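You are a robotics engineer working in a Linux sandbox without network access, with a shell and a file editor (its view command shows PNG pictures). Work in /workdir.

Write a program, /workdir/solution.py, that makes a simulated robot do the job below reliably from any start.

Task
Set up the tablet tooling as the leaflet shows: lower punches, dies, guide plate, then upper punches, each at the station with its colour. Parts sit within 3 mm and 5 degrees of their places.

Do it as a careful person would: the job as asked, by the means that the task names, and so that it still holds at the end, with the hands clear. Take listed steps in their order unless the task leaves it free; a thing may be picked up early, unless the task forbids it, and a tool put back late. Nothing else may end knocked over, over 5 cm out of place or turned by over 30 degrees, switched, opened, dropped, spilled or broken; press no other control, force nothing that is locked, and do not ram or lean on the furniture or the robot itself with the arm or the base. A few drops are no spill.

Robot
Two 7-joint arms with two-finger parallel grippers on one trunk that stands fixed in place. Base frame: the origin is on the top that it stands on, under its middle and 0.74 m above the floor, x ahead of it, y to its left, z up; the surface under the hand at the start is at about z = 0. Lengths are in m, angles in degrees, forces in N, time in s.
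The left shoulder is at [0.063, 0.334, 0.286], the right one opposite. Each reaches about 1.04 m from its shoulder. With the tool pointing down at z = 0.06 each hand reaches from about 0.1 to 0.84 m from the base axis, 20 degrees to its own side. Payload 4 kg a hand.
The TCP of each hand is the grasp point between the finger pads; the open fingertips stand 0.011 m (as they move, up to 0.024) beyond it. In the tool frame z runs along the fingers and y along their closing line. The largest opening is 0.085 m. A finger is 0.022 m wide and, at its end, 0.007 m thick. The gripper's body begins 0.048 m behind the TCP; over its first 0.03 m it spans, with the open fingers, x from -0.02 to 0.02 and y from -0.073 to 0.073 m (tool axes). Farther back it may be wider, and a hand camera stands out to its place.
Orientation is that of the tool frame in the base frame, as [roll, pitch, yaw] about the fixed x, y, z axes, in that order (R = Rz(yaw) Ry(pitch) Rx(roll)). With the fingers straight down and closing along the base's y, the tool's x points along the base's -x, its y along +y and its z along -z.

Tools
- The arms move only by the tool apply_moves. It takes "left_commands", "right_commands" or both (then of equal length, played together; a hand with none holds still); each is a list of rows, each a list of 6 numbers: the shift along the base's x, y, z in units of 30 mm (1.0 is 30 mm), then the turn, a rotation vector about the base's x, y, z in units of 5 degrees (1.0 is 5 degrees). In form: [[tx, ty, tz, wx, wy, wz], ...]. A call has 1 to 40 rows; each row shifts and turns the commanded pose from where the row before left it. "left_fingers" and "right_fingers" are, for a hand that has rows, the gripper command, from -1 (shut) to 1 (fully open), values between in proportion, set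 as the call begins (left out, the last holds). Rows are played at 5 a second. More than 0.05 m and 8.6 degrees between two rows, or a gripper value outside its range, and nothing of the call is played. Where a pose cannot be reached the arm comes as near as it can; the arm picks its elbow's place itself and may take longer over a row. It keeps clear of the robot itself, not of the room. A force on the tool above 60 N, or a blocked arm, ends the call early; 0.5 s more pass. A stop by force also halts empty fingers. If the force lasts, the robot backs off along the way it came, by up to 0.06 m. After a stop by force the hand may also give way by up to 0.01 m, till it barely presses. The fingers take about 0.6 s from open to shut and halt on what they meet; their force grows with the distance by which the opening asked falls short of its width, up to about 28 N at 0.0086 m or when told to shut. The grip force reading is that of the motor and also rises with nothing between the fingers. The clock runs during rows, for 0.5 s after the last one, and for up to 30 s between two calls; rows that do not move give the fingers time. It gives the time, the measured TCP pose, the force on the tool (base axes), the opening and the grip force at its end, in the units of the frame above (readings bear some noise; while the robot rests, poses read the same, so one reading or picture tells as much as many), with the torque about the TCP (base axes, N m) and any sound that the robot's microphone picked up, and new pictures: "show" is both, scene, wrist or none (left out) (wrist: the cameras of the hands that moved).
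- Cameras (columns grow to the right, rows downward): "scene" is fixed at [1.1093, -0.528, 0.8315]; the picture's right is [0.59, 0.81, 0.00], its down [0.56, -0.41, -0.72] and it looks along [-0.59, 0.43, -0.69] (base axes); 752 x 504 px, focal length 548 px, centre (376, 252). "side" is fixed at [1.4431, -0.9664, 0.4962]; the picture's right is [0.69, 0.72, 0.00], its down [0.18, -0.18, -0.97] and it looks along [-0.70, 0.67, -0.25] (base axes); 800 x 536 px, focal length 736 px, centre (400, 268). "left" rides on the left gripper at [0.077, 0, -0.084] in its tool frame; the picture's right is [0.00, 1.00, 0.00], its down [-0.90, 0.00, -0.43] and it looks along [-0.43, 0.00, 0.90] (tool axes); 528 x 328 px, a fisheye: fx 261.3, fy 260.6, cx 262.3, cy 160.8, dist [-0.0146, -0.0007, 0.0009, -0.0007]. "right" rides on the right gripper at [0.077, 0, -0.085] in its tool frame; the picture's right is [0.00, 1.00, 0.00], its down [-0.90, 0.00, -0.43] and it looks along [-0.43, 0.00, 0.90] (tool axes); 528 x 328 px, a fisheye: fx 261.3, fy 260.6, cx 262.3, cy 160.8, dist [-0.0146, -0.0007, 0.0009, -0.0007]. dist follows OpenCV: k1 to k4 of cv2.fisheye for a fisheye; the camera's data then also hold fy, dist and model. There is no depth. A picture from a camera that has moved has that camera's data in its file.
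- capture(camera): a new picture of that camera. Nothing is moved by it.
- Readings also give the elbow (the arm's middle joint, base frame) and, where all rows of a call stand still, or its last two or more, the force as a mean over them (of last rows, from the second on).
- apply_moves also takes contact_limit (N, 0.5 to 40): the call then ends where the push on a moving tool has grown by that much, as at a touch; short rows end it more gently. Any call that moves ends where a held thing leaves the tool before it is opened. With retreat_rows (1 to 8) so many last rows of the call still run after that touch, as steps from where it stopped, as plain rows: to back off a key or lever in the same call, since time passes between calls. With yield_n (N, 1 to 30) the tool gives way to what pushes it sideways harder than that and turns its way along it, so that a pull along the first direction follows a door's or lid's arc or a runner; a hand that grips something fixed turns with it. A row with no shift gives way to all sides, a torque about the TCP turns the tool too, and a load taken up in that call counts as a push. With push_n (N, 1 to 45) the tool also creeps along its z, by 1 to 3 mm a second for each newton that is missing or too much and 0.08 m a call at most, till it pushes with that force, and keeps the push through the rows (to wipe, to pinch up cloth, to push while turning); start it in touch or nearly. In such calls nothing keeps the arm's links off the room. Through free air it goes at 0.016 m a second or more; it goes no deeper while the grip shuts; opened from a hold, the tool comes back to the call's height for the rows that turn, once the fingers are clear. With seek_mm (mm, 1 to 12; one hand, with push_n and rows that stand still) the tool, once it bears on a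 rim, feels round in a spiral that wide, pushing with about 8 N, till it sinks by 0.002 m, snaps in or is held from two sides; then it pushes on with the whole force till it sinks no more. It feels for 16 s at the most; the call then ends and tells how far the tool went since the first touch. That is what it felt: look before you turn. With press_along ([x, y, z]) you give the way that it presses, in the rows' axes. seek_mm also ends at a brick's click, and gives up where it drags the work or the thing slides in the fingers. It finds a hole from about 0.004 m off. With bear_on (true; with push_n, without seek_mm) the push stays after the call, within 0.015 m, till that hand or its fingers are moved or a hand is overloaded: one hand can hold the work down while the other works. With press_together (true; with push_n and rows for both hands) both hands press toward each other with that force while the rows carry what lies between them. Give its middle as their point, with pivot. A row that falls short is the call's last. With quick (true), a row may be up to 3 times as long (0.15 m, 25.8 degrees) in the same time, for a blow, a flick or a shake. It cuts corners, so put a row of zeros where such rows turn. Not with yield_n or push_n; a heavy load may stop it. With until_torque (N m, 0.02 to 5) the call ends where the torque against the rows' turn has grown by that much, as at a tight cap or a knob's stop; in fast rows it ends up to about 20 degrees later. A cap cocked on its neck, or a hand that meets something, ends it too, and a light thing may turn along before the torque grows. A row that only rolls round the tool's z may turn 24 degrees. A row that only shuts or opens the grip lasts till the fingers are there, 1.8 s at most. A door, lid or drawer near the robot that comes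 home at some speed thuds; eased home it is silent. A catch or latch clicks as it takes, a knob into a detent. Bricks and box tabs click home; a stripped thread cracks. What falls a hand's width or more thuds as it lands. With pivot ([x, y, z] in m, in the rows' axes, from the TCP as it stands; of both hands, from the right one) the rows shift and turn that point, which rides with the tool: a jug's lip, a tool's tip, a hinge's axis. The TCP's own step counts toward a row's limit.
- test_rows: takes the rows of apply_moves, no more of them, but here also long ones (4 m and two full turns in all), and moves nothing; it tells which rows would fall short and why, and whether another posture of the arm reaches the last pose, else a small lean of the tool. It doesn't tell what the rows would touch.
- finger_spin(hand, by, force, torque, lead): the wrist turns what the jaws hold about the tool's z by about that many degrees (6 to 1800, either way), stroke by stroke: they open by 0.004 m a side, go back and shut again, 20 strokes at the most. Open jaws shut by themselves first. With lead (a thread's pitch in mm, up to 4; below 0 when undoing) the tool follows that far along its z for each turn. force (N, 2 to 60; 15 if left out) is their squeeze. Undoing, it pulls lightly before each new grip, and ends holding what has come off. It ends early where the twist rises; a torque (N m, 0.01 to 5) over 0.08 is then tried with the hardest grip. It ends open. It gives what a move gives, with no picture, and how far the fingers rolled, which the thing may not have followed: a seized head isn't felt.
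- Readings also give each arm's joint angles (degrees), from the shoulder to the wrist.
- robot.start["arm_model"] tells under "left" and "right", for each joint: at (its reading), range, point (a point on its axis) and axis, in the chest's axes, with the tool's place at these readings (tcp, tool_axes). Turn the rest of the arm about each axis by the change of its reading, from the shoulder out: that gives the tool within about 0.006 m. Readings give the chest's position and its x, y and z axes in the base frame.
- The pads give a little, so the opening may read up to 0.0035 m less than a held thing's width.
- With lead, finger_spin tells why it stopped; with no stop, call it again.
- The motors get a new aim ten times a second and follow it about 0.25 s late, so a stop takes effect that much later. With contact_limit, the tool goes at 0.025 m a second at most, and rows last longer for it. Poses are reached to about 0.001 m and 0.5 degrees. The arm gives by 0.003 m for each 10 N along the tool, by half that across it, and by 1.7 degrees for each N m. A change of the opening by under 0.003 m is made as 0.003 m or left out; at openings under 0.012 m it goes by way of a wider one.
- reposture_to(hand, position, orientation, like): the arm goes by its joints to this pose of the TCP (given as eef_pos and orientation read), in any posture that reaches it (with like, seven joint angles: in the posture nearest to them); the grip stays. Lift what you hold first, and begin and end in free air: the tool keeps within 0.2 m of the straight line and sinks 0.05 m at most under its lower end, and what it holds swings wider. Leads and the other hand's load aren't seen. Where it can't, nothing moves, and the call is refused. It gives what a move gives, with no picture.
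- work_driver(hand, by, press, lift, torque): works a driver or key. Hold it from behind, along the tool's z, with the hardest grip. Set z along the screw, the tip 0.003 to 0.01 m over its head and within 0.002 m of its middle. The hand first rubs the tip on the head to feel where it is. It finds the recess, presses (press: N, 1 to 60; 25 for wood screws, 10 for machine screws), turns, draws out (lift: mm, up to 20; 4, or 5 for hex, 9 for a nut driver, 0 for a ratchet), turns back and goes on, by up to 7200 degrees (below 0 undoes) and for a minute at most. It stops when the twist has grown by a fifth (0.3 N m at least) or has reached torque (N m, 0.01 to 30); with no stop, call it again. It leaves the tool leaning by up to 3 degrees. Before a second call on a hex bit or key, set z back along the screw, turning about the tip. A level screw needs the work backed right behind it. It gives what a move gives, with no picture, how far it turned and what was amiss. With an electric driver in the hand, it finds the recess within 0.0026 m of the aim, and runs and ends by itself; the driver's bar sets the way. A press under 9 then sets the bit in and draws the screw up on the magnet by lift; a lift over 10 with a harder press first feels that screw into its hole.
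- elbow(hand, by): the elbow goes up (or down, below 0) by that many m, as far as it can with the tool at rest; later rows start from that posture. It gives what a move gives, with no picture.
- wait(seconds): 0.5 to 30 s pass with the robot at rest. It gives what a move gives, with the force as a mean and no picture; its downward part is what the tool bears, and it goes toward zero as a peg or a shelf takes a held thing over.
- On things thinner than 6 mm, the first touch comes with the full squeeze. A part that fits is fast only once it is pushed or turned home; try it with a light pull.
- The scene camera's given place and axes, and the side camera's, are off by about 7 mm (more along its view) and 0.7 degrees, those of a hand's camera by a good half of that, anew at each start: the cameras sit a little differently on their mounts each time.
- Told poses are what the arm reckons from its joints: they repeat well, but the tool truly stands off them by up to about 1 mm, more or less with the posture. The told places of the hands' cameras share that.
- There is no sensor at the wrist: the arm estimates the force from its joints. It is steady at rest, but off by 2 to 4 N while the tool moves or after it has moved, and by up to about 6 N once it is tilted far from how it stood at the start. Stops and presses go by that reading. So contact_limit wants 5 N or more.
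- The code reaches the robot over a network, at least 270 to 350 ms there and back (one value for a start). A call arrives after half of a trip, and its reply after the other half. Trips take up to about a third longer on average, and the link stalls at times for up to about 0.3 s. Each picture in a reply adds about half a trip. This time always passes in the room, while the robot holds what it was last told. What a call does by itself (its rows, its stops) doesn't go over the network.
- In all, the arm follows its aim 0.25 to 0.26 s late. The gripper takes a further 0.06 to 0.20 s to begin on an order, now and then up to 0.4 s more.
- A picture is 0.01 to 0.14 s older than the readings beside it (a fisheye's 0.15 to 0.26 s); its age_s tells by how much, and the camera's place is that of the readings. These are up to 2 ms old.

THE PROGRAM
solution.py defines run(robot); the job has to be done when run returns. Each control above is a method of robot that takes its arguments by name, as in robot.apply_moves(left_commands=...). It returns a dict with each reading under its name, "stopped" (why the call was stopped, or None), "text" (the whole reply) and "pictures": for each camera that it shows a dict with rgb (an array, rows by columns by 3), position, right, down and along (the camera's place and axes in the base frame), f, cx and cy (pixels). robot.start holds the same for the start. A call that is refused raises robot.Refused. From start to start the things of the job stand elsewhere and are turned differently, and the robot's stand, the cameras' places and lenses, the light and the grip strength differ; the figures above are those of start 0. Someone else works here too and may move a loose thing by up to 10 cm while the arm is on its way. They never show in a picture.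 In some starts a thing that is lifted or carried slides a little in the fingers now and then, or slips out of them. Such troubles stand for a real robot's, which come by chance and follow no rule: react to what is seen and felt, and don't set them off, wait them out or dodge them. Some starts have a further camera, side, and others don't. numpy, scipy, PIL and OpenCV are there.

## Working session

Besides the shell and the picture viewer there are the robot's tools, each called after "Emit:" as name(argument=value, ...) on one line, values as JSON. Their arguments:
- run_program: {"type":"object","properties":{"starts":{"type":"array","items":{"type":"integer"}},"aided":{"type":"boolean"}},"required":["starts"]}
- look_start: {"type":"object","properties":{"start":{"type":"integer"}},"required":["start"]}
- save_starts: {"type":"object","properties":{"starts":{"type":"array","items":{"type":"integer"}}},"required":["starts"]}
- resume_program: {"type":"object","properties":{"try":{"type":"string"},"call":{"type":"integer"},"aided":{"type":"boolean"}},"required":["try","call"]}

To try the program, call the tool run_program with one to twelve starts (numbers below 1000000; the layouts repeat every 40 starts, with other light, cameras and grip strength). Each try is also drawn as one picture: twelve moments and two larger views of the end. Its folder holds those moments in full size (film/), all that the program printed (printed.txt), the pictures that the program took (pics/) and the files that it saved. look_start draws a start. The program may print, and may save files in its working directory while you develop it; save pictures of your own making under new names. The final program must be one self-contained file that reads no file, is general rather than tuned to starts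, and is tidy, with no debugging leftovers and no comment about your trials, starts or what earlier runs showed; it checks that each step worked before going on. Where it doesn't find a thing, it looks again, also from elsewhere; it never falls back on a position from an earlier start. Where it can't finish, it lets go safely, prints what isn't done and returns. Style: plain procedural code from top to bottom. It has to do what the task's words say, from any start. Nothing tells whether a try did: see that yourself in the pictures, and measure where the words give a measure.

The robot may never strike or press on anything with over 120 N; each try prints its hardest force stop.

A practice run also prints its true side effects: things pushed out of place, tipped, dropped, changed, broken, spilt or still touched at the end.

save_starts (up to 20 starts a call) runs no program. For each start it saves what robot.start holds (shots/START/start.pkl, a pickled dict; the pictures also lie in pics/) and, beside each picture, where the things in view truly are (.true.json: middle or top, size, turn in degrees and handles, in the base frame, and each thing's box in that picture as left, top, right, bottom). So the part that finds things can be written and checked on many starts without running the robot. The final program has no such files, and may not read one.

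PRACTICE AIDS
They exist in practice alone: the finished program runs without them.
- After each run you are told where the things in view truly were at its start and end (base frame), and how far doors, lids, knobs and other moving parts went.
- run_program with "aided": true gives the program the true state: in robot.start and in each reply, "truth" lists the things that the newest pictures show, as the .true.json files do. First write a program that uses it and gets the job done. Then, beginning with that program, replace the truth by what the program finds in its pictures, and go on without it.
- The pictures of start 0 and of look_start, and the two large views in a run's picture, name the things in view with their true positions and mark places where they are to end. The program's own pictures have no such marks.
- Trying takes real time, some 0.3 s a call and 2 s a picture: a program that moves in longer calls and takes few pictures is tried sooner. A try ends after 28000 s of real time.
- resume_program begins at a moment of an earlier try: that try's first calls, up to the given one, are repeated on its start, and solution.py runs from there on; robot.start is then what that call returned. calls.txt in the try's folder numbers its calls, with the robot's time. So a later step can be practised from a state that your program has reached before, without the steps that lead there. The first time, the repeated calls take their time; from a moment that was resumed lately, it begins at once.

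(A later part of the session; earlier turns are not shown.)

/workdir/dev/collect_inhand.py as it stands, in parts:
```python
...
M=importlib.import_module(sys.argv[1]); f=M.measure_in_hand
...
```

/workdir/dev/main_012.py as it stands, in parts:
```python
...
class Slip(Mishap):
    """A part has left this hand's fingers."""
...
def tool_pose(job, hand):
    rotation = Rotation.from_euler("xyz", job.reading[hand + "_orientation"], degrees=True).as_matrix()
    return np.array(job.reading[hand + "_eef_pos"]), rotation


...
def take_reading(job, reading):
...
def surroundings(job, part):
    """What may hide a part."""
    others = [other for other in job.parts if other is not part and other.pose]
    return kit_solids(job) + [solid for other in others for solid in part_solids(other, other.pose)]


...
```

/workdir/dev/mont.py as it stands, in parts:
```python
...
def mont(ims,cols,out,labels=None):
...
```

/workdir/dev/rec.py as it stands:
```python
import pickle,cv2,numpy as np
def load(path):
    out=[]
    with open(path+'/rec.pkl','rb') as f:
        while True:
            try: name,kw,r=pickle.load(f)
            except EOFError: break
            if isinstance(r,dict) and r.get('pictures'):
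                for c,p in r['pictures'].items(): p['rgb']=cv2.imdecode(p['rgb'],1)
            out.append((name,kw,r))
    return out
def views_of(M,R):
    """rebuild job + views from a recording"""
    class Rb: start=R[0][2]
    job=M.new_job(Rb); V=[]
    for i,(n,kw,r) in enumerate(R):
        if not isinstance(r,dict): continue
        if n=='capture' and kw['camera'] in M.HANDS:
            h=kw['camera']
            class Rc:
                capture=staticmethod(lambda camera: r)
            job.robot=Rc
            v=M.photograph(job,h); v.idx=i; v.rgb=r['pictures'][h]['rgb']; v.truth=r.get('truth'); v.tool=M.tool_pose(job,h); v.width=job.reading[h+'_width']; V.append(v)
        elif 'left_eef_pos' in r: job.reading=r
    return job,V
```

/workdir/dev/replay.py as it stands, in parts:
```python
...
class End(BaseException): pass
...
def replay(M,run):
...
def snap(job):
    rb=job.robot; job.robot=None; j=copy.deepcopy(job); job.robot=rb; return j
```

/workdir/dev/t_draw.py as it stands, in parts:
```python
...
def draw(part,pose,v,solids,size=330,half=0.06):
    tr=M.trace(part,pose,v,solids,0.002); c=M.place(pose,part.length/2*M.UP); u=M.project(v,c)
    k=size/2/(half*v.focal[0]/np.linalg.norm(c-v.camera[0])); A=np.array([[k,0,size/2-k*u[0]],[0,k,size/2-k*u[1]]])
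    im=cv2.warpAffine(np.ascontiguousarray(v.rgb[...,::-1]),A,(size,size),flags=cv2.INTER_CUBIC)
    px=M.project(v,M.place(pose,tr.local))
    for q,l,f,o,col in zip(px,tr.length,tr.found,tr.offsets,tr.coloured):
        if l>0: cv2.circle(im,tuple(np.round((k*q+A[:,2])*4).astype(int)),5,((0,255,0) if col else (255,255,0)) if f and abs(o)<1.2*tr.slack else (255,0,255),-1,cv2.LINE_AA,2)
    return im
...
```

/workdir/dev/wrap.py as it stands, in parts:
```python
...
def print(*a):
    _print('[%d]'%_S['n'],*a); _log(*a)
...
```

```bash
cd /workdir && cut -c1-220 runs/012_start41/log.txt | head -120
```

```text
[46 t=153]     blue lower punch locate m=0.72 at [656.6 -98.2  44. ] tilt 0.0 moved [-0.5  0.3 -0.1] ERR [-0.4 -1.2 -0. ] tilt 0 (46)
[46 t=153]     blue lower punch plan seat right 1.5  at [656.6 -98.2  44. ] tilt 0.0 moved [0. 0. 0.] ERR [-0.4 -1.2 -0. ] tilt 0 (46)
[50 t=159]     blue lower punch last look 0.69 m=0.72 at [656.5 -98.2  44. ] tilt 0.0 moved [-0.2 -0.   0. ] ERR [-0.5 -1.2 -0. ] tilt 0 (50)
[53 t=166]     blue lower punch grip 15.6 of 16.0  at [656.5 -98.2  44. ] tilt 0.0 moved [0. 0. 0.] ERR [-0.5 -1.2 -0. ] tilt 0 (50)
[57 t=172]     blue lower punch in hand kept 0.64 m=0.67 at [488.3  96.7 191. ] tilt 0.1 moved [0.  0.  0.5] ERR [ 0.3 -1.3  1. ] tilt 1 (57)
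[60 t=179]     blue lower punch lowered, short -0.3 drop 15.2 F [0.8, 0.3, 0.3]  at [488.4  96.8  71. ] tilt 0.1 moved [0. 0. 0.] ERR [   0.4   -1.2 -119. ] tilt 1 (57)
[65 t=188]     blue lower punch felt True -0.9  at [488.5  97.   56. ] tilt 0.0 moved [0. 0. 0.] ERR [   0.5   -1.  -134. ] tilt 1 (57)
[68 t=194]     green lower punch locate m=0.72 at [ 594.3 -310.    35. ] tilt 0.0 moved [-0.4  0.3 -0. ] ERR [-0.7 -1.  -0. ] tilt 0 (68)
[68 t=194]     green lower punch plan seat right 1.5  at [ 594.3 -310.    35. ] tilt 0.0 moved [0. 0. 0.] ERR [-0.7 -1.  -0. ] tilt 0 (68)
[72 t=201]     green lower punch last look 0.73 m=0.73 at [ 594.  -310.1   35. ] tilt 0.0 moved [-0.4 -0.  -0. ] ERR [-1.  -1.1 -0. ] tilt 0 (72)
[75 t=208]     green lower punch grip 11.6 of 12.0  at [ 594.  -310.1   35. ] tilt 0.0 moved [0. 0. 0.] ERR [-1.  -1.1 -0. ] tilt 0 (72)
[80 t=218]     green lower punch in hand kept 0.76 m=0.76 at [488.5 151.  190.2] tilt 0.2 moved [0.  0.  0.6] ERR [-0.5 -1.   0.2] tilt 1 (80)
[83 t=226]     green lower punch lowered, short 0.0 drop 16.3 F [0.3, 1.8, 1.1]  at [488.3 150.9  72.3] tilt 0.3 moved [0. 0. 0.] ERR [  -0.7   -1.1 -117.7] tilt 1 (80)
[88 t=234]     green lower punch felt True -0.7  at [488.6 150.8  56. ] tilt 0.0 moved [0. 0. 0.] ERR [  -0.4   -1.2 -134. ] tilt 1 (80)
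[92 t=241]     red lower punch locate m=0.71 at [ 594.3 -175.9   44. ] tilt 0.0 moved [-1.1  0.6 -0.1] ERR [-0.7 -0.9 -0. ] tilt 0 (92)
[92 t=241]     red lower punch plan seat right 1.5  at [ 594.3 -175.9   44. ] tilt 0.0 moved [0. 0. 0.] ERR [-0.7 -0.9 -0. ] tilt 0 (92)
[96 t=249]     red lower punch last look 0.69 m=0.71 at [ 594.1 -176.3   44. ] tilt 0.0 moved [-0.2 -0.4  0.1] ERR [-0.9 -1.3  0. ] tilt 0 (96)
[99 t=255]     red lower punch grip 8.0 of 8.0  at [ 594.1 -176.3   44. ] tilt 0.0 moved [0. 0. 0.] ERR [-0.9 -1.3  0. ] tilt 0 (96)
[103 t=264]     red lower punch in hand kept 0.76 m=0.77 at [542.1  97.  191.2] tilt 0.1 moved [0.  0.  1.1] ERR [ 0.1 -1.   1.2] tilt 0 (103)
[106 t=271]     red lower punch lowered, short -0.4 drop 17.5 F [-0.1, 0.0, 0.0]  at [542.   96.9  73.1] tilt 0.1 moved [0. 0. 0.] ERR [   0.    -1.1 -116.9] tilt 0 (103)
[111 t=280]     red lower punch felt True -1.0  at [542.2  97.   56. ] tilt 0.0 moved [0. 0. 0.] ERR [   0.2   -1.  -134. ] tilt 0 (103)
[115 t=292]     yellow lower punch locate m=0.58 at [656.2 -20.8  44. ] tilt 0.0 moved [ 0.1  1.7 -0.1] ERR [0.2 0.2 0. ] tilt 0 (115)
[115 t=292]     yellow lower punch plan seat left 1.7  at [656.2 -20.8  44. ] tilt 0.0 moved [0. 0. 0.] ERR [0.2 0.2 0. ] tilt 0 (115)
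[119 t=300]     yellow lower punch last look 0.54 m=0.59 at [656.2 -20.8  44. ] tilt 0.0 moved [ 0. -0.  0.] ERR [0.2 0.2 0. ] tilt 0 (119)
[122 t=306]     yellow lower punch grip 10.0 of 10.0  at [656.2 -20.8  44. ] tilt 0.0 moved [0. 0. 0.] ERR [0.2 0.2 0. ] tilt 0 (119)
[126 t=313] apply_moves ['heard: thud']
[126 t=313] TESTDROP yellow lower punch f=0.23 [ 105. -125.  145.]
[126 t=313] yellow lower punch: it slipped out of the fingers
[139 t=347]     yellow lower punch locate m=0.66 at [624.6 -40.1  17.9] tilt 91.3 moved [ 0.1  0.3 -2.2] ERR [-0.4  0.9 -1.1] tilt 90 (139)
[139 t=347]     yellow lower punch plan pass left 10.7  at [624.6 -40.1  17.9] tilt 91.3 moved [0. 0. 0.] ERR [-0.4  0.9 -1.1] tilt 90 (139)
[143 t=354]     yellow lower punch last look 0.64 m=0.63 at [624.3 -40.1  17.3] tilt 91.7 moved [-0.4 -0.  -0.6] ERR [-0.7  0.9 -1.7] tilt 90 (143)
[146 t=361]     yellow lower punch grip 18.8 of 19.6  at [624.3 -40.1  17.3] tilt 91.7 moved [0. 0. 0.] ERR [-0.7  0.9 -1.7] tilt 90 (143)
[148 t=364] yellow lower punch: no place to pass it on
[153 t=390]     yellow lower punch set down  at [615.1  23.5  18.1] tilt 90.0 moved [0. 0. 0.] ERR [-9.9 64.5 -0.9] tilt 90 (143)
[167 t=430]     yellow lower punch locate m=0.66 at [615.7  24.5  18. ] tilt 89.8 moved [-0.3  1.1 -1. ] ERR [-0.3  0.5 -1. ] tilt 90 (167)
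[167 t=430]     yellow lower punch plan pass left 10.3  at [615.7  24.5  18. ] tilt 89.8 moved [0. 0. 0.] ERR [-0.3  0.5 -1. ] tilt 90 (167)
[171 t=444]     yellow lower punch last look 0.67 m=0.68 at [615.7  24.2  17.6] tilt 89.5 moved [ 0.  -0.3 -0.4] ERR [-0.3  0.2 -1.4] tilt 90 (171)
[174 t=450]     yellow lower punch grip 18.8 of 19.6  at [615.7  24.2  17.6] tilt 89.5 moved [0. 0. 0.] ERR [-0.3  0.2 -1.4] tilt 90 (171)
[176 t=454] yellow lower punch: no place to pass it on
[181 t=476]     yellow lower punch set down  at [615.3  23.6  17.6] tilt 89.7 moved [0. 0. 0.] ERR [-0.7 -0.4 -1.4] tilt 90 (171)
[195 t=521]     yellow lower punch locate m=0.70 at [614.5  25.8  17.5] tilt 90.6 moved [ 0.   0.5 -0.6] ERR [ 0.5 -0.2 -1.5] tilt 90 (195)
[195 t=521]     yellow lower punch plan pass left 11.3  at [614.5  25.8  17.5] tilt 90.6 moved [0. 0. 0.] ERR [ 0.5 -0.2 -1.5] tilt 90 (195)
[199 t=529]     yellow lower punch last look 0.62 m=0.68 at [614.5  26.2  17.7] tilt 90.4 moved [0.1 0.4 0.3] ERR [ 0.5  0.2 -1.3] tilt 90 (199)
[202 t=535]     yellow lower punch grip 19.2 of 19.6  at [614.5  26.2  17.7] tilt 90.4 moved [0. 0. 0.] ERR [ 0.5  0.2 -1.3] tilt 90 (199)
[204 t=539] yellow lower punch: no place to pass it on
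[209 t=555]     yellow lower punch set down  at [615.5  23.6  17.7] tilt 90.2 moved [0. 0. 0.] ERR [ 1.5 -2.4 -1.3] tilt 90 (199)
[223 t=600]     yellow lower punch locate m=0.69 at [614.8  24.1  17.6] tilt 90.3 moved [-0.1  0.4 -0.4] ERR [-0.2  0.1 -1.4] tilt 90 (223)
[223 t=600]     yellow lower punch plan pass left 10.3  at [614.8  24.1  17.6] tilt 90.3 moved [0. 0. 0.] ERR [-0.2  0.1 -1.4] tilt 90 (223)
[227 t=608]     yellow lower punch last look 0.63 m=0.67 at [614.9  24.5  17.8] tilt 90.5 moved [0.1 0.4 0.2] ERR [-0.1  0.5 -1.2] tilt 90 (227)
[230 t=614]     yellow lower punch grip 18.8 of 19.6  at [614.9  24.5  17.8] tilt 90.5 moved [0. 0. 0.] ERR [-0.1  0.5 -1.2] tilt 90 (227)
[232 t=618] yellow lower punch: no place to pass it on
[236 t=633]     yellow lower punch set down  at [615.5  23.5  18.1] tilt 89.9 moved [0. 0. 0.] ERR [ 0.5 -0.5 -0.9] tilt 90 (227)
[250 t=679]     yellow lower punch locate m=0.70 at [616.   22.5  17.6] tilt 90.6 moved [ 0.2  0.5 -0.3] ERR [ 0.  -0.5 -1.4] tilt 90 (250)
[250 t=679]     yellow lower punch plan pass left 10.7  at [616.   22.5  17.6] tilt 90.6 moved [0. 0. 0.] ERR [ 0.  -0.5 -1.4] tilt 90 (250)
[254 t=687]     yellow lower punch last look 0.62 m=0.68 at [616.   22.9  17.7] tilt 90.8 moved [0.  0.4 0.2] ERR [ 0.  -0.1 -1.3] tilt 90 (254)
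[257 t=693]     yellow lower punch grip 18.8 of 19.6  at [616.   22.9  17.7] tilt 90.8 moved [0. 0. 0.] ERR [ 0.  -0.1 -1.3] tilt 90 (254)
[259 t=697] yellow lower punch: no place to pass it on
[263 t=721]     yellow lower punch set down  at [615.2  24.   18.3] tilt 90.0 moved [0. 0. 0.] ERR [-0.8  1.  -0.7] tilt 90 (254)
[277 t=761]     yellow lower punch locate m=0.67 at [616.4  24.7  18.3] tilt 89.2 moved [-0.2  0.8 -1.2] ERR [ 0.4  0.7 -0.7] tilt 90 (277)
[277 t=761]     yellow lower punch plan pass left 10.3  at [616.4  24.7  18.3] tilt 89.2 moved [0. 0. 0.] ERR [ 0.4  0.7 -0.7] tilt 90 (277)
[281 t=775]     yellow lower punch last look 0.68 m=0.68 at [616.3  24.4  17.8] tilt 89.5 moved [-0.1 -0.4 -0.5] ERR [ 0.3  0.4 -1.2] tilt 90 (281)
[284 t=782]     yellow lower punch grip 18.4 of 19.6  at [616.3  24.4  17.8] tilt 89.5 moved [0. 0. 0.] ERR [ 0.3  0.4 -1.2] tilt 90 (281)
[286 t=785] yellow lower punch: no place to pass it on
[290 t=799]     yellow lower punch set down  at [615.   23.4  17.7] tilt 89.8 moved [0. 0. 0.] ERR [-1.  -0.6 -1.3] tilt 90 (281)
[299 t=821] Stopped: the yellow lower punch could not be seated.
[300 t=830] Not done: yellow lower punch, red die, yellow die, green die, blue die, guide plate, red upper punch, yellow upper punch, green upper punch, blue upper punch
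[300 t=830] real 1104 cpu 145
```

```bash
cd /workdir && cat dev/collect_inhand.py dev/t_draw.py dev/mont.py; cat > dev/d27.py <<'E'
from replay import *
import main_012 as M, cv2
from t_draw import draw
from mont import mont
S=[]
_ap=M.approach
def approach(job,part,plan,views):
    ph=M.photograph; got=[]
    def p2(job,hand):
        v=ph(job,hand); got.append(v); return v
    M.photograph=p2
    try: _ap(job,part,plan,views)
    except M.Mishap as e:
        S.append((snap(job),part,plan,views,got)); M.photograph=ph
        raise End(0)
    M.photograph=ph
M.approach=approach
replay(M,'../runs/012_start27')
pickle.dump(S,open('/tmp/s27.pkl','wb'))
E
cd dev && time python3 d27.py
```

```text
from replay import *
M=importlib.import_module(sys.argv[1]); f=M.measure_in_hand
for run in sys.argv[2:]:
    out=[]
    def hook(job,hand,views): out.append((snap(job),hand,views)); return f(job,hand,views)
    M.measure_in_hand=hook; replay(M,run); pickle.dump(out,open(run+'/inhand.pkl','wb'))
from data import *
from mont import mont
def draw(part,pose,v,solids,size=330,half=0.06):
    tr=M.trace(part,pose,v,solids,0.002); c=M.place(pose,part.length/2*M.UP); u=M.project(v,c)
    k=size/2/(half*v.focal[0]/np.linalg.norm(c-v.camera[0])); A=np.array([[k,0,size/2-k*u[0]],[0,k,size/2-k*u[1]]])
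    im=cv2.warpAffine(np.ascontiguousarray(v.rgb[...,::-1]),A,(size,size),flags=cv2.INTER_CUBIC)
    px=M.project(v,M.place(pose,tr.local))
    for q,l,f,o,col in zip(px,tr.length,tr.found,tr.offsets,tr.coloured):
        if l>0: cv2.circle(im,tuple(np.round((k*q+A[:,2])*4).astype(int)),5,((0,255,0) if col else (255,255,0)) if f and abs(o)<1.2*tr.slack else (255,0,255),-1,cv2.LINE_AA,2)
    return im
if __name__=='__main__':
    job,S,C,T=get(sys.argv[1]); solids=M.kit_solids(job); ims=[]
    for n,t in T.items():
        if not any(a in n for a in sys.argv[2:]): continue
        kind=n if 'plate' in n else n.split(' ',1)[1]; part=M.make_part(kind,'black' if 'plate' in n else n.split()[0])
        c=np.array(t['centre']); hand='left' if ('upper' in n or 'plate' in n) else 'right'
        W=M.views_of(c,[v for v in C if v.hand==hand],2)+M.views_of(c,[v for v in S if v.hand==hand],4)
        if 'plate' in n: pose,sh=M.fit_part(part,(c-0.019*M.UP,M.turn('z',t['yaw']+45)),W,solids,(.005,)*3+(5,)*3)
        else:
            spots=M.colour_spots(job,S,part.colour); s=min(spots,key=lambda s:np.linalg.norm(s-c)); m,pose,sh=M.match_part(job,part,s,W,solids)
        print(n,np.array(sh),(M.place(pose,part.length/2*M.UP)-c)*1e3,M.tilt_of(pose),t['tilt'])
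        ims+=[draw(part,pose,v,solids,half=0.035 if kind=='die' else 0.065) for v in W]+[ims[-1]*0]*(6-len(W)) if len(W)<6 else [draw(part,pose,v,solids,half=0.035 if kind=='die' else 0.065) for v in W]
    mont(ims,6,'../v/s.png')
import cv2,numpy as np,sys
def mont(ims,cols,out,labels=None):
    h=max(i.shape[0] for i in ims); w=max(i.shape[1] for i in ims)
    rows=(len(ims)+cols-1)//cols
    M=np.zeros((rows*h,cols*w,3),np.uint8)
    for k,i in enumerate(ims):
        i=i.copy()
        if labels: cv2.putText(i,str(labels[k]),(4,16),0,0.5,(0,255,255),1)
        M[k//cols*h:k//cols*h+i.shape[0],k%cols*w:k%cols*w+i.shape[1]]=i
    cv2.imwrite(out,M)
if __name__=='__main__':
    fs=sys.argv[3:]
    mont([cv2.imread(f) for f in fs],int(sys.argv[2]),sys.argv[1],[f.split('/')[-1] for f in fs])
blue lower punch: no clear way for the arm
replay ends at 59
real	0m34.134s
user	0m33.757s
sys	0m0.336s
```

```bash
cd /workdir/dev && cat >> replay.py <<'E'
def with_drops(M,run):
    """lets a replay skip over the drop harness"""
    import re
    drops=[(int(m[1]),m[2]) for m in re.finditer(r'\[(\d+) t=\d+\] TESTDROP (.*?) f=',open(run+'/log.txt').read())]
    _take=M.take
    def take(job,part,plan,views):
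        _take(job,part,plan,views); rb=job.robot
        for n,name in drops:
            if name==part.name and 0<n-rb.n<6:
                while rb.n<n:
                    rb.n+=1; r=rb.R[rb.n][2]
                    if rb.n==n: job.held[plan.hand]=None
                    if isinstance(r,dict): M.take_reading(job,r)
                job.commanded[plan.hand]=M.tool_pose(job,plan.hand)
                raise M.Slip(plan.hand)
    M.take=take
E
sed -i "s#^replay(M#with_drops(M,'../runs/012_start27'); replay(M#" d27.py && time python3 d27.py && cat > d27b.py <<'E'
from replay import *
import main_012 as M, cv2
import t_draw; t_draw.M=M
from mont import mont
job,part,plan,views,got=pickle.load(open('/tmp/s27.pkl','rb'))[0]
ims=[t_draw.draw(part,part.pose,v,M.surroundings(job,part),size=500,half=0.05) for v in views+got]+[got[0].rgb[...,::-1]]
print(plan.hold, M.tool_pose(job,'right'))
mont(ims,3,'../v/s.png')
E
python3 d27b.py
```

```text
blue lower punch: it slipped out of the fingers
red lower punch: it slipped out of the fingers
replay ends at 0
(array([-0.01,  0.  ,  0.08]), array([[ 0.87, -0.  ,  0.5 ],
       [-0.  , -1.  , -0.  ],
       [ 0.5 ,  0.  , -0.87]])) (array([ 0.87, -0.2 ,  0.11]), array([[ 0.85,  0.2 ,  0.49],
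       [ 0.17, -0.98,  0.1 ],
       [ 0.5 , -0.  , -0.86]]))
real	1m2.116s
user	1m1.940s
sys	0m0.256s
```

View /workdir/v/s.png

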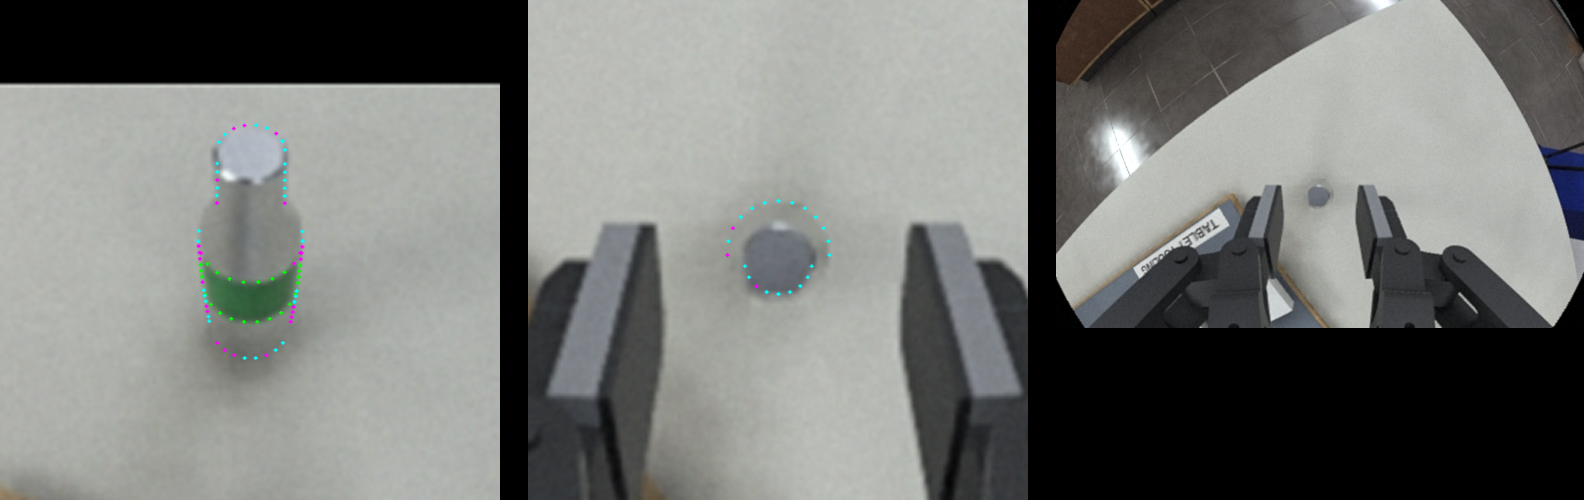

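```bash
cd /workdir/dev && cat > d41.py <<'E'
from replay import *
import main_012 as M, cv2
S=[]
run=sys.argv[1]
_po=M.pass_over
def pass_over(job,part,giver):
    j=snap(job)
    try: _po(job,part,giver)
    except M.Mishap as e:
        if 'no place' in str(e):
            S.append((j,part.name,giver)); pickle.dump(S,open('/tmp/ho%s.pkl'%run.split('start')[1],'wb')); raise End(0)
        raise
M.pass_over=pass_over
with_drops(M,run); replay(M,run)
E
(python3 d41.py ../runs/012_start41 & python3 d41.py ../runs/012_start4; wait); cat t_ho.py
```

```text
yellow lower punch: it slipped out of the fingers
replay ends at 0
blue lower punch: it slipped out of the fingers
red lower punch: it slipped out of the fingers
red lower punch: it has moved
red die: it slipped out of the fingers
guide plate: it slipped out of the fingers
neighbours lost ['red upper punch']
blue upper punch: it slipped out of the fingers
green upper punch: it slipped out of the fingers
blue upper punch: it is not where it was seen
replay ends at 0
from t_plan import *
for k in map(int,sys.argv[1:]):
    job=truth_job(k); out=[]
    for kind in M.SEAT_HEIGHT:
        while todo:=[q for q in job.parts if q.kind==kind and not q.seated and q.pose]:
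            q=min(todo,key=lambda q:M.tilt_of(q.pose))
            if M.tilt_of(q.pose)>50:
                p=M.plan_for(job,q); t0=time.time()
                if not p: out.append(q.name+' NONE')
                else:
                    job.in_hand[p.hand]=M.invert(p.hold); job.grip_width[p.hand]=p.width
                    tool=next(M.choose_handover(job,q,p.hand),None) if p.purpose=='pass' else M.choose_rest(job,q,p.hand,False)
                    out.append('%s%s %s %s %.1f h%.0f '%(q.colour[0],kind[0],p.purpose,p.hand[0],p.cost%10,M.place(p.hold,M.fingertip(p.width)*M.UP)[2]*1e3)+('%s z%s x%s %.0fs'%(tool[0],tool[1][:,2].round(1),tool[1][2,0].round(1),time.time()-t0) if tool else 'NO HO'))
            q.seated=True; q.pose=M.seat_of(job,'left',q)
    print(k,' | '.join(out),flush=True)
```

```bash
cd /workdir && grep -n "guide plate" runs/012_start9/log.txt | cut -c1-200; tail -5 runs/012_start9/printed.txt; grep -n "guide plate" runs/012_start34/log.txt | cut -c1-200; grep -v "^\[.*\]     " runs/012_start2/log.txt | cut -c1-200
```

```text
92:[386 t=924]     guide plate locate m=0.80 at [682.7 285.   27.9] tilt 0.0 moved [-0.5  0.2 -0.3] ERR [-0.3 -1.  -0.1] tilt 0 (386)
93:[386 t=924]     guide plate plan seat left 0.6  at [682.7 285.   27.9] tilt 0.0 moved [0. 0. 0.] ERR [-0.3 -1.  -0.1] tilt 0 (386)
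94:[390 t=932]     guide plate last look 0.77 m=0.79 at [682.9 285.2  27.9] tilt 0.0 moved [ 0.2  0.2 -0. ] ERR [-0.1 -0.8 -0.1] tilt 0 (390)
95:[393 t=938]     guide plate grip 31.9 of 32.0  at [682.9 285.2  27.9] tilt 0.0 moved [0. 0. 0.] ERR [-0.1 -0.8 -0.1] tilt 0 (390)
96:[398 t=946] TESTDROP guide plate f=0.87 [  8.  35. 167.]
97:[398 t=946] guide plate: it slipped out of the fingers
98:[443 t=1042]     guide plate locate m=0.62 at [582.4 259.2  55. ] tilt 32.4 moved [-0.1  0.9 -0.5] ERR [11.4 -0.8 19. ] tilt 148 (443)
99:[443 t=1042]     guide plate plan seat left 2.3  at [582.4 259.2  55. ] tilt 32.4 moved [0. 0. 0.] ERR [11.4 -0.8 19. ] tilt 148 (443)
100:[447 t=1052]     guide plate last look 0.66 m=0.63 at [582.4 258.9  55.2] tilt 32.5 moved [ 0.  -0.3  0.2] ERR [11.4 -1.1 19.2] tilt 148 (447)
101:[450 t=1058]     guide plate grip 0.0 of 32.0  at [582.4 258.9  55.2] tilt 32.5 moved [0. 0. 0.] ERR [11.4 -1.1 19.2] tilt 148 (447)
102:[450 t=1058] guide plate: the fingers did not shut on it
103:[662 t=1521] Stopped: the guide plate could not be seated.
104:[663 t=1538] Not done: guide plate, red upper punch, yellow upper punch, green upper punch, blue upper punch
[398] guide plate: it slipped out of the fingers
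[450] guide plate: the fingers did not shut on it
[662] Stopped: the guide plate could not be seated.
[663] Not done: guide plate, red upper punch, yellow upper punch, green upper punch, blue upper punch
[663] real 1822 cpu 162
95:[394 t=891]     guide plate locate m=0.77 at [646.4 223.8  27.9] tilt 0.0 moved [-0.8 -0.2  0. ] ERR [-0.6 -0.2 -0.1] tilt 0 (394)
96:[394 t=891]     guide plate plan seat left 0.7  at [646.4 223.8  27.9] tilt 0.0 moved [0. 0. 0.] ERR [-0.6 -0.2 -0.1] tilt 0 (394)
97:[398 t=902]     guide plate last look 0.79 m=0.78 at [646.7 224.2  28.2] tilt 0.0 moved [0.3 0.4 0.3] ERR [-0.3  0.2  0.2] tilt 0 (398)
98:[401 t=908]     guide plate grip 32.0 of 32.0  at [646.7 224.2  28.2] tilt 0.0 moved [0. 0. 0.] ERR [-0.3  0.2  0.2] tilt 0 (398)
99:[405 t=915] TESTDROP guide plate f=0.64 [ 38.  91. 162.]
100:[405 t=915] guide plate: it slipped out of the fingers
101:[612 t=1398] Stopped: the guide plate could not be seated.
102:[613 t=1417] Not done: guide plate, red upper punch, yellow upper punch, green upper punch, blue upper punch
[90 t=245] yellow lower punch: it is not where it was seen
[152 t=384] green die: it has moved
[338 t=740] apply_moves ['heard: thud']
[338 t=740] TESTDROP yellow upper punch f=0.55 [  5. 110. 197.]
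[338 t=740] yellow upper punch: it slipped out of the fingers
[534 t=1312] reposture_to ['the left upper arm leant on something, up to 9 N']
[536 t=1318] reposture_to ['the left upper arm leant on something, up to 9 N']
[538 t=1322] reposture_to ['the left upper arm leant on something, up to 9 N']
[540 t=1325] apply_moves ['the left upper arm leant on something, up to 9 N']
[541 t=1327] reposture_to ['the left upper arm leant on something, up to 9 N']
[542 t=1329] reposture_to ['the left upper arm leant on something, up to 9 N']
[543 t=1330] apply_moves ['the left upper arm leant on something, up to 9 N']
[545 t=1332] apply_moves ['the left upper arm leant on something, up to 9 N']
[546 t=1335] apply_moves ['the left upper arm leant on something, up to 9 N']
[547 t=1337] apply_moves ['the left upper arm leant on something, up to 9 N']
[548 t=1339] apply_moves ['the left upper arm leant on something, up to 9 N']
[549 t=1341] apply_moves ['the left upper arm leant on something, up to 16 N']
[550 t=1345] reposture_to ['the left upper arm leant on something, up to 16 N']
[564 t=1378] The tooling is set up.
[564 t=1378] real 1857 cpu 232
```

```bash
cd /workdir && sed -n '/^\[338/,$p' runs/012_start2/log.txt | cut -c1-200 | tail -52; ls runs/012_start2 runs/012_start2/film; cd dev; python3 - <<'E'
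from rec import *
R=load('../runs/012_start2')
np.set_printoptions(precision=3,suppress=True)
for i in range(526,556):
    n,kw,r=R[i]
    if isinstance(r,dict) and 'left_eef_pos' in r: print(i,n,np.array(r['left_eef_pos']),r['left_orientation'],r['left_joint angles'],r['left_elbow'],np.array(r['right_eef_pos']))
E
```

```text
[338 t=740] apply_moves ['heard: thud']
[338 t=740] TESTDROP yellow upper punch f=0.55 [  5. 110. 197.]
[338 t=740] yellow upper punch: it slipped out of the fingers
[349 t=778]     red upper punch locate m=0.83 at [483.1 557.   17.7] tilt 96.8 moved [0.1 0.2 0. ] ERR [ 1.1 -0.  -0.3] tilt 97 (349)
[349 t=778]     red upper punch plan pass left 10.7  at [483.1 557.   17.7] tilt 96.8 moved [0. 0. 0.] ERR [ 1.1 -0.  -0.3] tilt 97 (349)
[353 t=795]     red upper punch last look 0.78 m=0.81 at [482.3 556.9  18.7] tilt 98.3 moved [-0.7 -0.1  1. ] ERR [ 0.3 -0.1  0.7] tilt 97 (353)
[356 t=801]     red upper punch grip 18.7 of 19.6  at [482.3 556.9  18.7] tilt 98.3 moved [0. 0. 0.] ERR [ 0.3 -0.1  0.7] tilt 97 (353)
[361 t=817]     red upper punch in hand kept 0.72 m=0.74 at [ 4.501e+02 -2.000e-01  2.675e+02] tilt 0.0 moved [0.  0.  0.3] ERR [ 0.1  0.8 -0.5] tilt 1 (361)
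[365 t=827]     red upper punch offered m=0.75 at [451.1  -1.  267.8] tilt 1.5 moved [ 1.1 -1.   0.3] ERR [ 1.1 -1.  -0.2] tilt 1 (365)
[370 t=836]     red upper punch last look 0.71 m=0.75 at [451.1  -0.9 267.8] tilt 1.5 moved [-0.   0.2 -0. ] ERR [ 1.1 -0.9 -0.2] tilt 1 (370)
[373 t=842]     red upper punch grip 24.4 of 25.0  at [451.2  -0.9 267.8] tilt 1.5 moved [0. 0. 0.] ERR [ 1.2 -0.9 -0.2] tilt 1 (370)
[378 t=858]     red upper punch in hand kept 0.76 m=0.81 at [592.4 147.5 255.9] tilt 0.3 moved [-0.  0.  3.] ERR [0.4 1.5 2.9] tilt 1 (378)
[381 t=866]     red upper punch lowered, short 2.9 drop 0.0 F [1.6, -1.1, 4.5]  at [592.2 148.4 141.5] tilt 0.4 moved [0. 0. 0.] ERR [   0.2    2.4 -111.5] tilt 1 (378)
[386 t=876]     red upper punch felt True -0.5  at [592.3 147.8 138.5] tilt 0.0 moved [0. 0. 0.] ERR [   0.3    1.8 -114.5] tilt 1 (378)
[392 t=899]     yellow upper punch locate m=0.71 at [623.1 238.7  19.5] tilt 86.9 moved [-0.5  0.1 -0.1] ERR [ 0.1  0.7 -0.5] tilt 87 (392)
[392 t=899]     yellow upper punch plan push left 19.2  at [623.1 238.7  19.5] tilt 86.9 moved [0. 0. 0.] ERR [ 0.1  0.7 -0.5] tilt 87 (392)
[411 t=968]     yellow upper punch locate m=0.66 at [582.3 257.5  17.1] tilt 85.1 moved [-0.8 -0.3 -3.1] ERR [ 0.3 -1.5 -1.9] tilt 87 (411)
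[411 t=968]     yellow upper punch plan push left 19.7  at [582.3 257.5  17.1] tilt 85.1 moved [0. 0. 0.] ERR [ 0.3 -1.5 -1.9] tilt 87 (411)
[465 t=1104]     yellow upper punch locate m=0.72 at [623.5 252.5  19.5] tilt 86.4 moved [-0.2  0.2  0.8] ERR [0.5 0.5 0.5] tilt 87 (465)
[465 t=1104]     yellow upper punch plan push left 19.0  at [623.5 252.5  19.5] tilt 86.4 moved [0. 0. 0.] ERR [0.5 0.5 0.5] tilt 87 (465)
[482 t=1164]     yellow upper punch locate m=0.68 at [580.  276.1  19.1] tilt 86.0 moved [0.1 0.6 0.2] ERR [-0.   0.1  0.1] tilt 87 (482)
[482 t=1164]     yellow upper punch plan push left 18.7  at [580.  276.1  19.1] tilt 86.0 moved [0. 0. 0.] ERR [-0.   0.1  0.1] tilt 87 (482)
[503 t=1228]     yellow upper punch locate m=0.71 at [532.1 292.3  19.7] tilt 86.2 moved [-0.7  0.   0.3] ERR [0.1 0.3 0.7] tilt 87 (503)
[503 t=1228]     yellow upper punch plan push left 19.0  at [532.1 292.3  19.7] tilt 86.2 moved [0. 0. 0.] ERR [0.1 0.3 0.7] tilt 87 (503)
[522 t=1276]     yellow upper punch locate m=0.71 at [479.9 295.3  19. ] tilt 86.2 moved [-0.5 -0.4  0.1] ERR [-0.1  0.3 -0. ] tilt 87 (522)
[522 t=1276]     yellow upper punch plan pass left 13.1  at [479.9 295.3  19. ] tilt 86.2 moved [0. 0. 0.] ERR [-0.1  0.3 -0. ] tilt 87 (522)
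[526 t=1289]     yellow upper punch last look 0.75 m=0.74 at [479.9 295.3  18.9] tilt 86.2 moved [-0.   0.1 -0. ] ERR [-0.1  0.3 -0.1] tilt 87 (526)
[529 t=1295]     yellow upper punch grip 18.7 of 19.6  at [479.9 295.3  18.9] tilt 86.2 moved [0. 0. 0.] ERR [-0.1  0.3 -0.1] tilt 87 (526)
[534 t=1312] reposture_to ['the left upper arm leant on something, up to 9 N']
[535 t=1312]     yellow upper punch in hand kept 0.74 m=0.82 at [ 589.7 -160.5  216.1] tilt 0.0 moved [ 0.   0.  -0.7] ERR [-0.3 -0.5  0.1] tilt 1 (535)
[536 t=1318] reposture_to ['the left upper arm leant on something, up to 9 N']
[538 t=1322] reposture_to ['the left upper arm leant on something, up to 9 N']
[539 t=1322]     yellow upper punch offered m=0.77 at [ 590.7 -160.3  216.4] tilt 1.7 moved [ 0.9 -0.2  0.7] ERR [ 0.7 -0.3  0.4] tilt 1 (539)
[540 t=1325] apply_moves ['the left upper arm leant on something, up to 9 N']
[541 t=1327] reposture_to ['the left upper arm leant on something, up to 9 N']
[542 t=1329] reposture_to ['the left upper arm leant on something, up to 9 N']
[543 t=1330] apply_moves ['the left upper arm leant on something, up to 9 N']
[544 t=1330]     yellow upper punch last look 0.63 m=0.73 at [ 590.8 -160.3  216.3] tilt 1.6 moved [-0.1  0.  -0.2] ERR [ 0.8 -0.3  0.3] tilt 1 (544)
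[545 t=1332] apply_moves ['the left upper arm leant on something, up to 9 N']
[546 t=1335] apply_moves ['the left upper arm leant on something, up to 9 N']
[547 t=1337] apply_moves ['the left upper arm leant on something, up to 9 N']
[547 t=1337]     yellow upper punch grip 24.4 of 25.0  at [ 590.7 -160.3  216.2] tilt 1.6 moved [0. 0. 0.] ERR [ 0.7 -0.3  0.2] tilt 1 (544)
[548 t=1339] apply_moves ['the left upper arm leant on something, up to 9 N']
[549 t=1341] apply_moves ['the left upper arm leant on something, up to 16 N']
[550 t=1345] reposture_to ['the left upper arm leant on something, up to 16 N']
[554 t=1354]     yellow upper punch in hand kept 0.79 m=0.79 at [592.1 201.6 254. ] tilt 0.3 moved [-0.   0.   1.9] ERR [1.1 0.6 2. ] tilt 1 (554)
[557 t=1362]     yellow upper punch lowered, short 1.7 drop 0.0 F [-0.8, -2.7, 3.7]  at [593.1 201.9 140.3] tilt 0.3 moved [0. 0. 0.] ERR [   2.1    0.9 -111.7] tilt 1 (554)
[562 t=1372]     yellow upper punch felt True -0.5  at [592.1 201.5 138.5] tilt 0.0 moved [0. 0. 0.] ERR [   1.1    0.5 -113.5] tilt 1 (554)
[564 t=1378] The tooling is set up.
[564 t=1378] real 1857 cpu 232
runs/012_start2:
calls.txt
film
film.png
log.txt
pics
printed.txt
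rec.pkl
solution.py

runs/012_start2/film:
00_0s.png
01_51s.png
02_98s.png
03_174s.png
04_249s.png
05_351s.png
06_439s.png
07_605s.png
08_835s.png
09_1044s.png
10_1221s.png
11_1378s.png
527 apply_moves [0.462 0.302 0.073] [176.4, -3.9, -11.8] [0.3, 31.0, -0.2, 116.5, -8.4, 29.7, 18.6] [0.277, 0.3341, 0.647] [ 0.378 -0.499  0.399]
528 apply_moves [0.462 0.301 0.038] [176.4, -3.9, -11.8] [-0.1, 35.7, -1.2, 117.8, -9.0, 23.6, 19.3] [0.3051, 0.336, 0.628] [ 0.378 -0.499  0.399]
529 apply_moves [0.462 0.301 0.038] [176.4, -3.8, -11.7] [-0.1, 35.7, -1.2, 117.9, -9.0, 23.6, 19.3] [0.3051, 0.336, 0.628] [ 0.378 -0.499  0.399]
530 apply_moves [0.462 0.3   0.053] [176.4, -3.8, -11.8] [0.2, 33.6, -0.7, 117.3, -8.7, 26.3, 18.8] [0.293, 0.3339, 0.6359] [ 0.378 -0.499  0.399]
531 apply_moves [0.462 0.301 0.15 ] [176.4, -3.8, -11.8] [1.3, 22.1, 0.7, 111.6, -6.6, 43.4, 15.9] [0.2189, 0.3319, 0.6759] [ 0.378 -0.499  0.399]
532 reposture_to [0.484 0.301 0.267] [179.3, -19.4, -12.4] [0.5, 6.2, 0.3, 111.4, -6.9, 43.7, 16.5] [0.105, 0.335, 0.7041] [ 0.378 -0.499  0.399]
533 reposture_to [ 0.596 -0.141  0.381] [-95.0, -74.1, 165.3] [14.5, 60.7, -2.9, 48.6, -85.1, 92.0, 125.3] [0.417, 0.2432, 0.4921] [ 0.378 -0.499  0.399]
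534 reposture_to [ 0.597 -0.141  0.199] [-134.8, -90.0, -155.3] [14.6, 77.2, -2.9, 47.9, -84.9, 92.3, 125.1] [0.4581, 0.232, 0.3789] [ 0.378 -0.499  0.399]
536 reposture_to [ 0.597 -0.141  0.199] [5.4, -90.0, 64.6] [14.6, 77.2, -2.9, 48.0, -84.8, 92.2, 125.1] [0.4581, 0.232, 0.3789] [ 0.609 -0.176  0.317]
538 reposture_to [ 0.597 -0.141  0.199] [177.6, -90.0, -107.7] [14.5, 77.2, -2.9, 48.0, -84.8, 92.2, 125.1] [0.4581, 0.232, 0.3789] [ 0.585 -0.185  0.317]
540 apply_moves [ 0.597 -0.141  0.199] [1.3, -90.0, 68.6] [14.5, 77.2, -2.9, 48.0, -84.8, 92.2, 125.1] [0.4581, 0.232, 0.3789] [ 0.585 -0.185  0.317]
541 reposture_to [ 0.597 -0.141  0.199] [-4.9, -90.0, 74.8] [14.5, 77.2, -2.9, 48.0, -84.8, 92.2, 125.1] [0.4581, 0.232, 0.3789] [ 0.573 -0.182  0.346]
542 reposture_to [ 0.597 -0.141  0.199] [-178.3, -90.0, -111.8] [14.6, 77.2, -2.9, 48.0, -84.8, 92.2, 125.1] [0.4581, 0.232, 0.3789] [ 0.581 -0.159  0.312]
543 apply_moves [ 0.597 -0.141  0.199] [4.4, -90.0, 65.5] [14.5, 77.2, -2.9, 48.0, -84.8, 92.2, 125.1] [0.4581, 0.232, 0.3789] [ 0.58  -0.159  0.3  ]
545 apply_moves [ 0.597 -0.141  0.199] [-175.0, -90.0, -115.1] [14.5, 77.2, -2.9, 48.0, -84.8, 92.2, 125.1] [0.4581, 0.232, 0.3789] [ 0.581 -0.158  0.3  ]
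546 apply_moves [ 0.597 -0.141  0.199] [4.0, -90.0, 65.9] [14.5, 77.2, -3.0, 48.0, -84.8, 92.2, 125.1] [0.4581, 0.232, 0.3789] [ 0.581 -0.158  0.269]
547 apply_moves [ 0.597 -0.141  0.199] [-176.1, -90.0, -113.9] [14.5, 77.2, -2.9, 47.9, -84.8, 92.2, 125.1] [0.4581, 0.232, 0.3789] [ 0.581 -0.158  0.27 ]
548 apply_moves [ 0.597 -0.141  0.2  ] [144.9, -90.0, -74.8] [14.6, 77.2, -3.0, 47.9, -84.9, 92.3, 125.1] [0.4581, 0.232, 0.3798] [ 0.581 -0.158  0.269]
549 apply_moves [ 0.617 -0.085  0.201] [95.4, -90.0, -25.4] [9.7, 78.1, -2.6, 45.1, -82.5, 96.8, 123.6] [0.467, 0.266, 0.373] [ 0.581 -0.158  0.269]
550 reposture_to [0.581 0.2   0.341] [143.6, -28.0, -41.8] [-9.6, 37.2, -1.7, 63.9, -41.2, 93.9, 61.9] [0.31, 0.3779, 0.6209] [ 0.581 -0.158  0.269]
551 reposture_to [0.378 0.5   0.4  ] [179.8, 0.0, 28.1] [-25.4, 6.2, 3.6, 82.9, -0.6, 91.0, 0.9] [0.0987, 0.3538, 0.704] [ 0.581 -0.158  0.269]
552 reposture_to [0.378 0.499 0.4  ] [179.8, 0.1, 28.0] [-25.3, 6.2, 3.6, 82.8, -0.6, 91.0, 0.8] [0.0987, 0.3538, 0.704] [0.616 0.015 0.348]
553 reposture_to [0.378 0.499 0.4  ] [179.8, 0.1, 28.0] [-25.3, 6.2, 3.6, 82.8, -0.6, 91.0, 0.9] [0.0991, 0.355, 0.7039] [0.586 0.195 0.306]
555 apply_moves [0.378 0.499 0.4  ] [179.8, 0.1, 28.0] [-25.3, 6.2, 3.6, 82.8, -0.6, 91.0, 0.8] [0.0991, 0.355, 0.7039] [0.586 0.195 0.304]
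```

```bash
cd /workdir/dev && python3 - <<'E'
import json,glob
for k in (2,0,5,13):
    for f in glob.glob(f'../shots/{k}/pics/*scene*.true.json'):
        j=json.load(open(f)); j=j if isinstance(j,list) else j['things']
        for t in j:
            if 'leaf' in t['name'] or 'head' in t['name'] or 'stand' in t['name']: print(k,{a:b for a,b in t.items() if a!='box'})
E
python3 - <<'E'
from rec import *
R=load('../runs/012_start2')
print(R[534][2]['text']); print(R[534][2].keys())
print(R[0][2]['arm_model']['left'])
E
python3 mont.py ../v/s.png 2 ../runs/012_start2/film/10_1221s.png ../runs/012_start2/film/11_1378s.png
```

```text
2 {'name': 'tooling leaflet', 'centre': [0.242, 0.205, 0.133], 'size': [0.42, 0.193, 0.265], 'yaw': 91.0, 'tilt': 0, 'foot_top_z': [0.0, 0.265]}
2 {'name': 'tooling head', 'centre': [0.565, 0.175, 0.074], 'size': [0.144, 0.144, 0.13], 'yaw': 90.0, 'tilt': 0, 'foot_top_z': [0.009, 0.139]}
0 {'name': 'tooling leaflet', 'centre': [0.25, -0.069, 0.133], 'size': [0.42, 0.193, 0.265], 'yaw': 95.0, 'tilt': 0, 'foot_top_z': [0.0, 0.265]}
0 {'name': 'tooling head', 'centre': [0.515, -0.025, 0.074], 'size': [0.144, 0.144, 0.13], 'yaw': 90.0, 'tilt': 0, 'foot_top_z': [0.009, 0.139]}
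5 {'name': 'tooling leaflet', 'centre': [0.253, 0.054, 0.133], 'size': [0.42, 0.193, 0.265], 'yaw': 106.0, 'tilt': 0, 'foot_top_z': [0.0, 0.265]}
5 {'name': 'tooling head', 'centre': [0.565, 0.125, 0.074], 'size': [0.144, 0.144, 0.13], 'yaw': 90.0, 'tilt': 0, 'foot_top_z': [0.009, 0.139]}
13 {'name': 'tooling leaflet', 'centre': [0.266, 0.152, 0.133], 'size': [0.42, 0.193, 0.265], 'yaw': 84.0, 'tilt': 0, 'foot_top_z': [0.0, 0.265]}
13 {'name': 'tooling head', 'centre': [0.565, 0.075, 0.074], 'size': [0.144, 0.144, 0.13], 'yaw': 90.0, 'tilt': 0, 'foot_top_z': [0.009, 0.139]}
clock: 1312.4
left_eef_pos: [0.5967, -0.1414, 0.199]
left_orientation: [-134.8, -90.0, -155.3]
left_ft_force: [-1.1, -1.3, 0.7]
left_torque: [0.53, 0.08, -0.21]
left_width: 0.0187
left_finger_force: 27.7
left_joint angles: [14.6, 77.2, -2.9, 47.9, -84.9, 92.3, 125.1]
left_elbow: [0.4581, 0.232, 0.3789]
right_eef_pos: [0.3777, -0.4992, 0.3994]
right_orientation: [-180.0, 0.1, -28.1]
right_ft_force: [2.3, -0.9, -0.4]
right_torque: [0.33, 0.4, 0.0]
right_width: 0.0
right_finger_force: 23.0
right_joint angles: [-25.8, 6.2, 2.8, 82.9, -0.3, 91.0, 0.5]
right_elbow: [0.0989, -0.355, 0.7041]
the left upper arm leant on something, up to 9 N
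chest position: [0.0002, 0.0, 0.2858]
chest axes: [[1.0, 0.0, 0.0], [0.0, 1.0, 0.0001], [0.0, -0.0001, 1.0]]
dict_keys(['stopped', 'text', 'clock', 'left_eef_pos', 'left_orientation', 'left_ft_force', 'left_torque', 'left_width', 'left_finger_force', 'left_joint angles', 'left_elbow', 'right_eef_pos', 'right_orientation', 'right_ft_force', 'right_torque', 'right_width', 'right_finger_force', 'right_joint angles', 'right_elbow', 'the left upper arm leant on something, up to 9 N', 'chest position', 'chest axes', 'truth', 'pictures'])
{'at': [-26.61, 18.13, -64.63, 83.35, 16.36, 88.61, 142.73], 'range': [[-175.0, 175.0], [-126.0, 126.0], [-175.0, 175.0], [2.0, 145.0], [-175.0, 175.0], [-117.0, 117.0], [-175.0, 175.0]], 'point': [[0.06, 0.33, -0.1283], [0.0576, 0.3348, 0.0], [0.1133, 0.3698, 0.2], [0.1681, 0.3943, 0.4017], [0.3303, 0.2632, 0.3988], [0.4145, 0.199, 0.3964], [0.4147, 0.1987, 0.229]], 'axis': [[0.0, 0.0, -1.0], [-0.4479, 0.8941, 0.0], [0.2782, 0.1394, 0.9504], [0.5759, 0.7677, -0.2812], [0.7958, -0.6052, -0.0224], [0.6053, 0.796, 0.0005], [0.0018, -0.0007, -1.0]], 'slides': [False, False, False, False, False, False, False], 'tcp': [0.415, 0.1986, 0.0869], 'tool_axes': [[-1.0, -0.0003, -0.0018], [-0.0003, 1.0, -0.0007], [0.0018, -0.0007, -1.0]]}
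```

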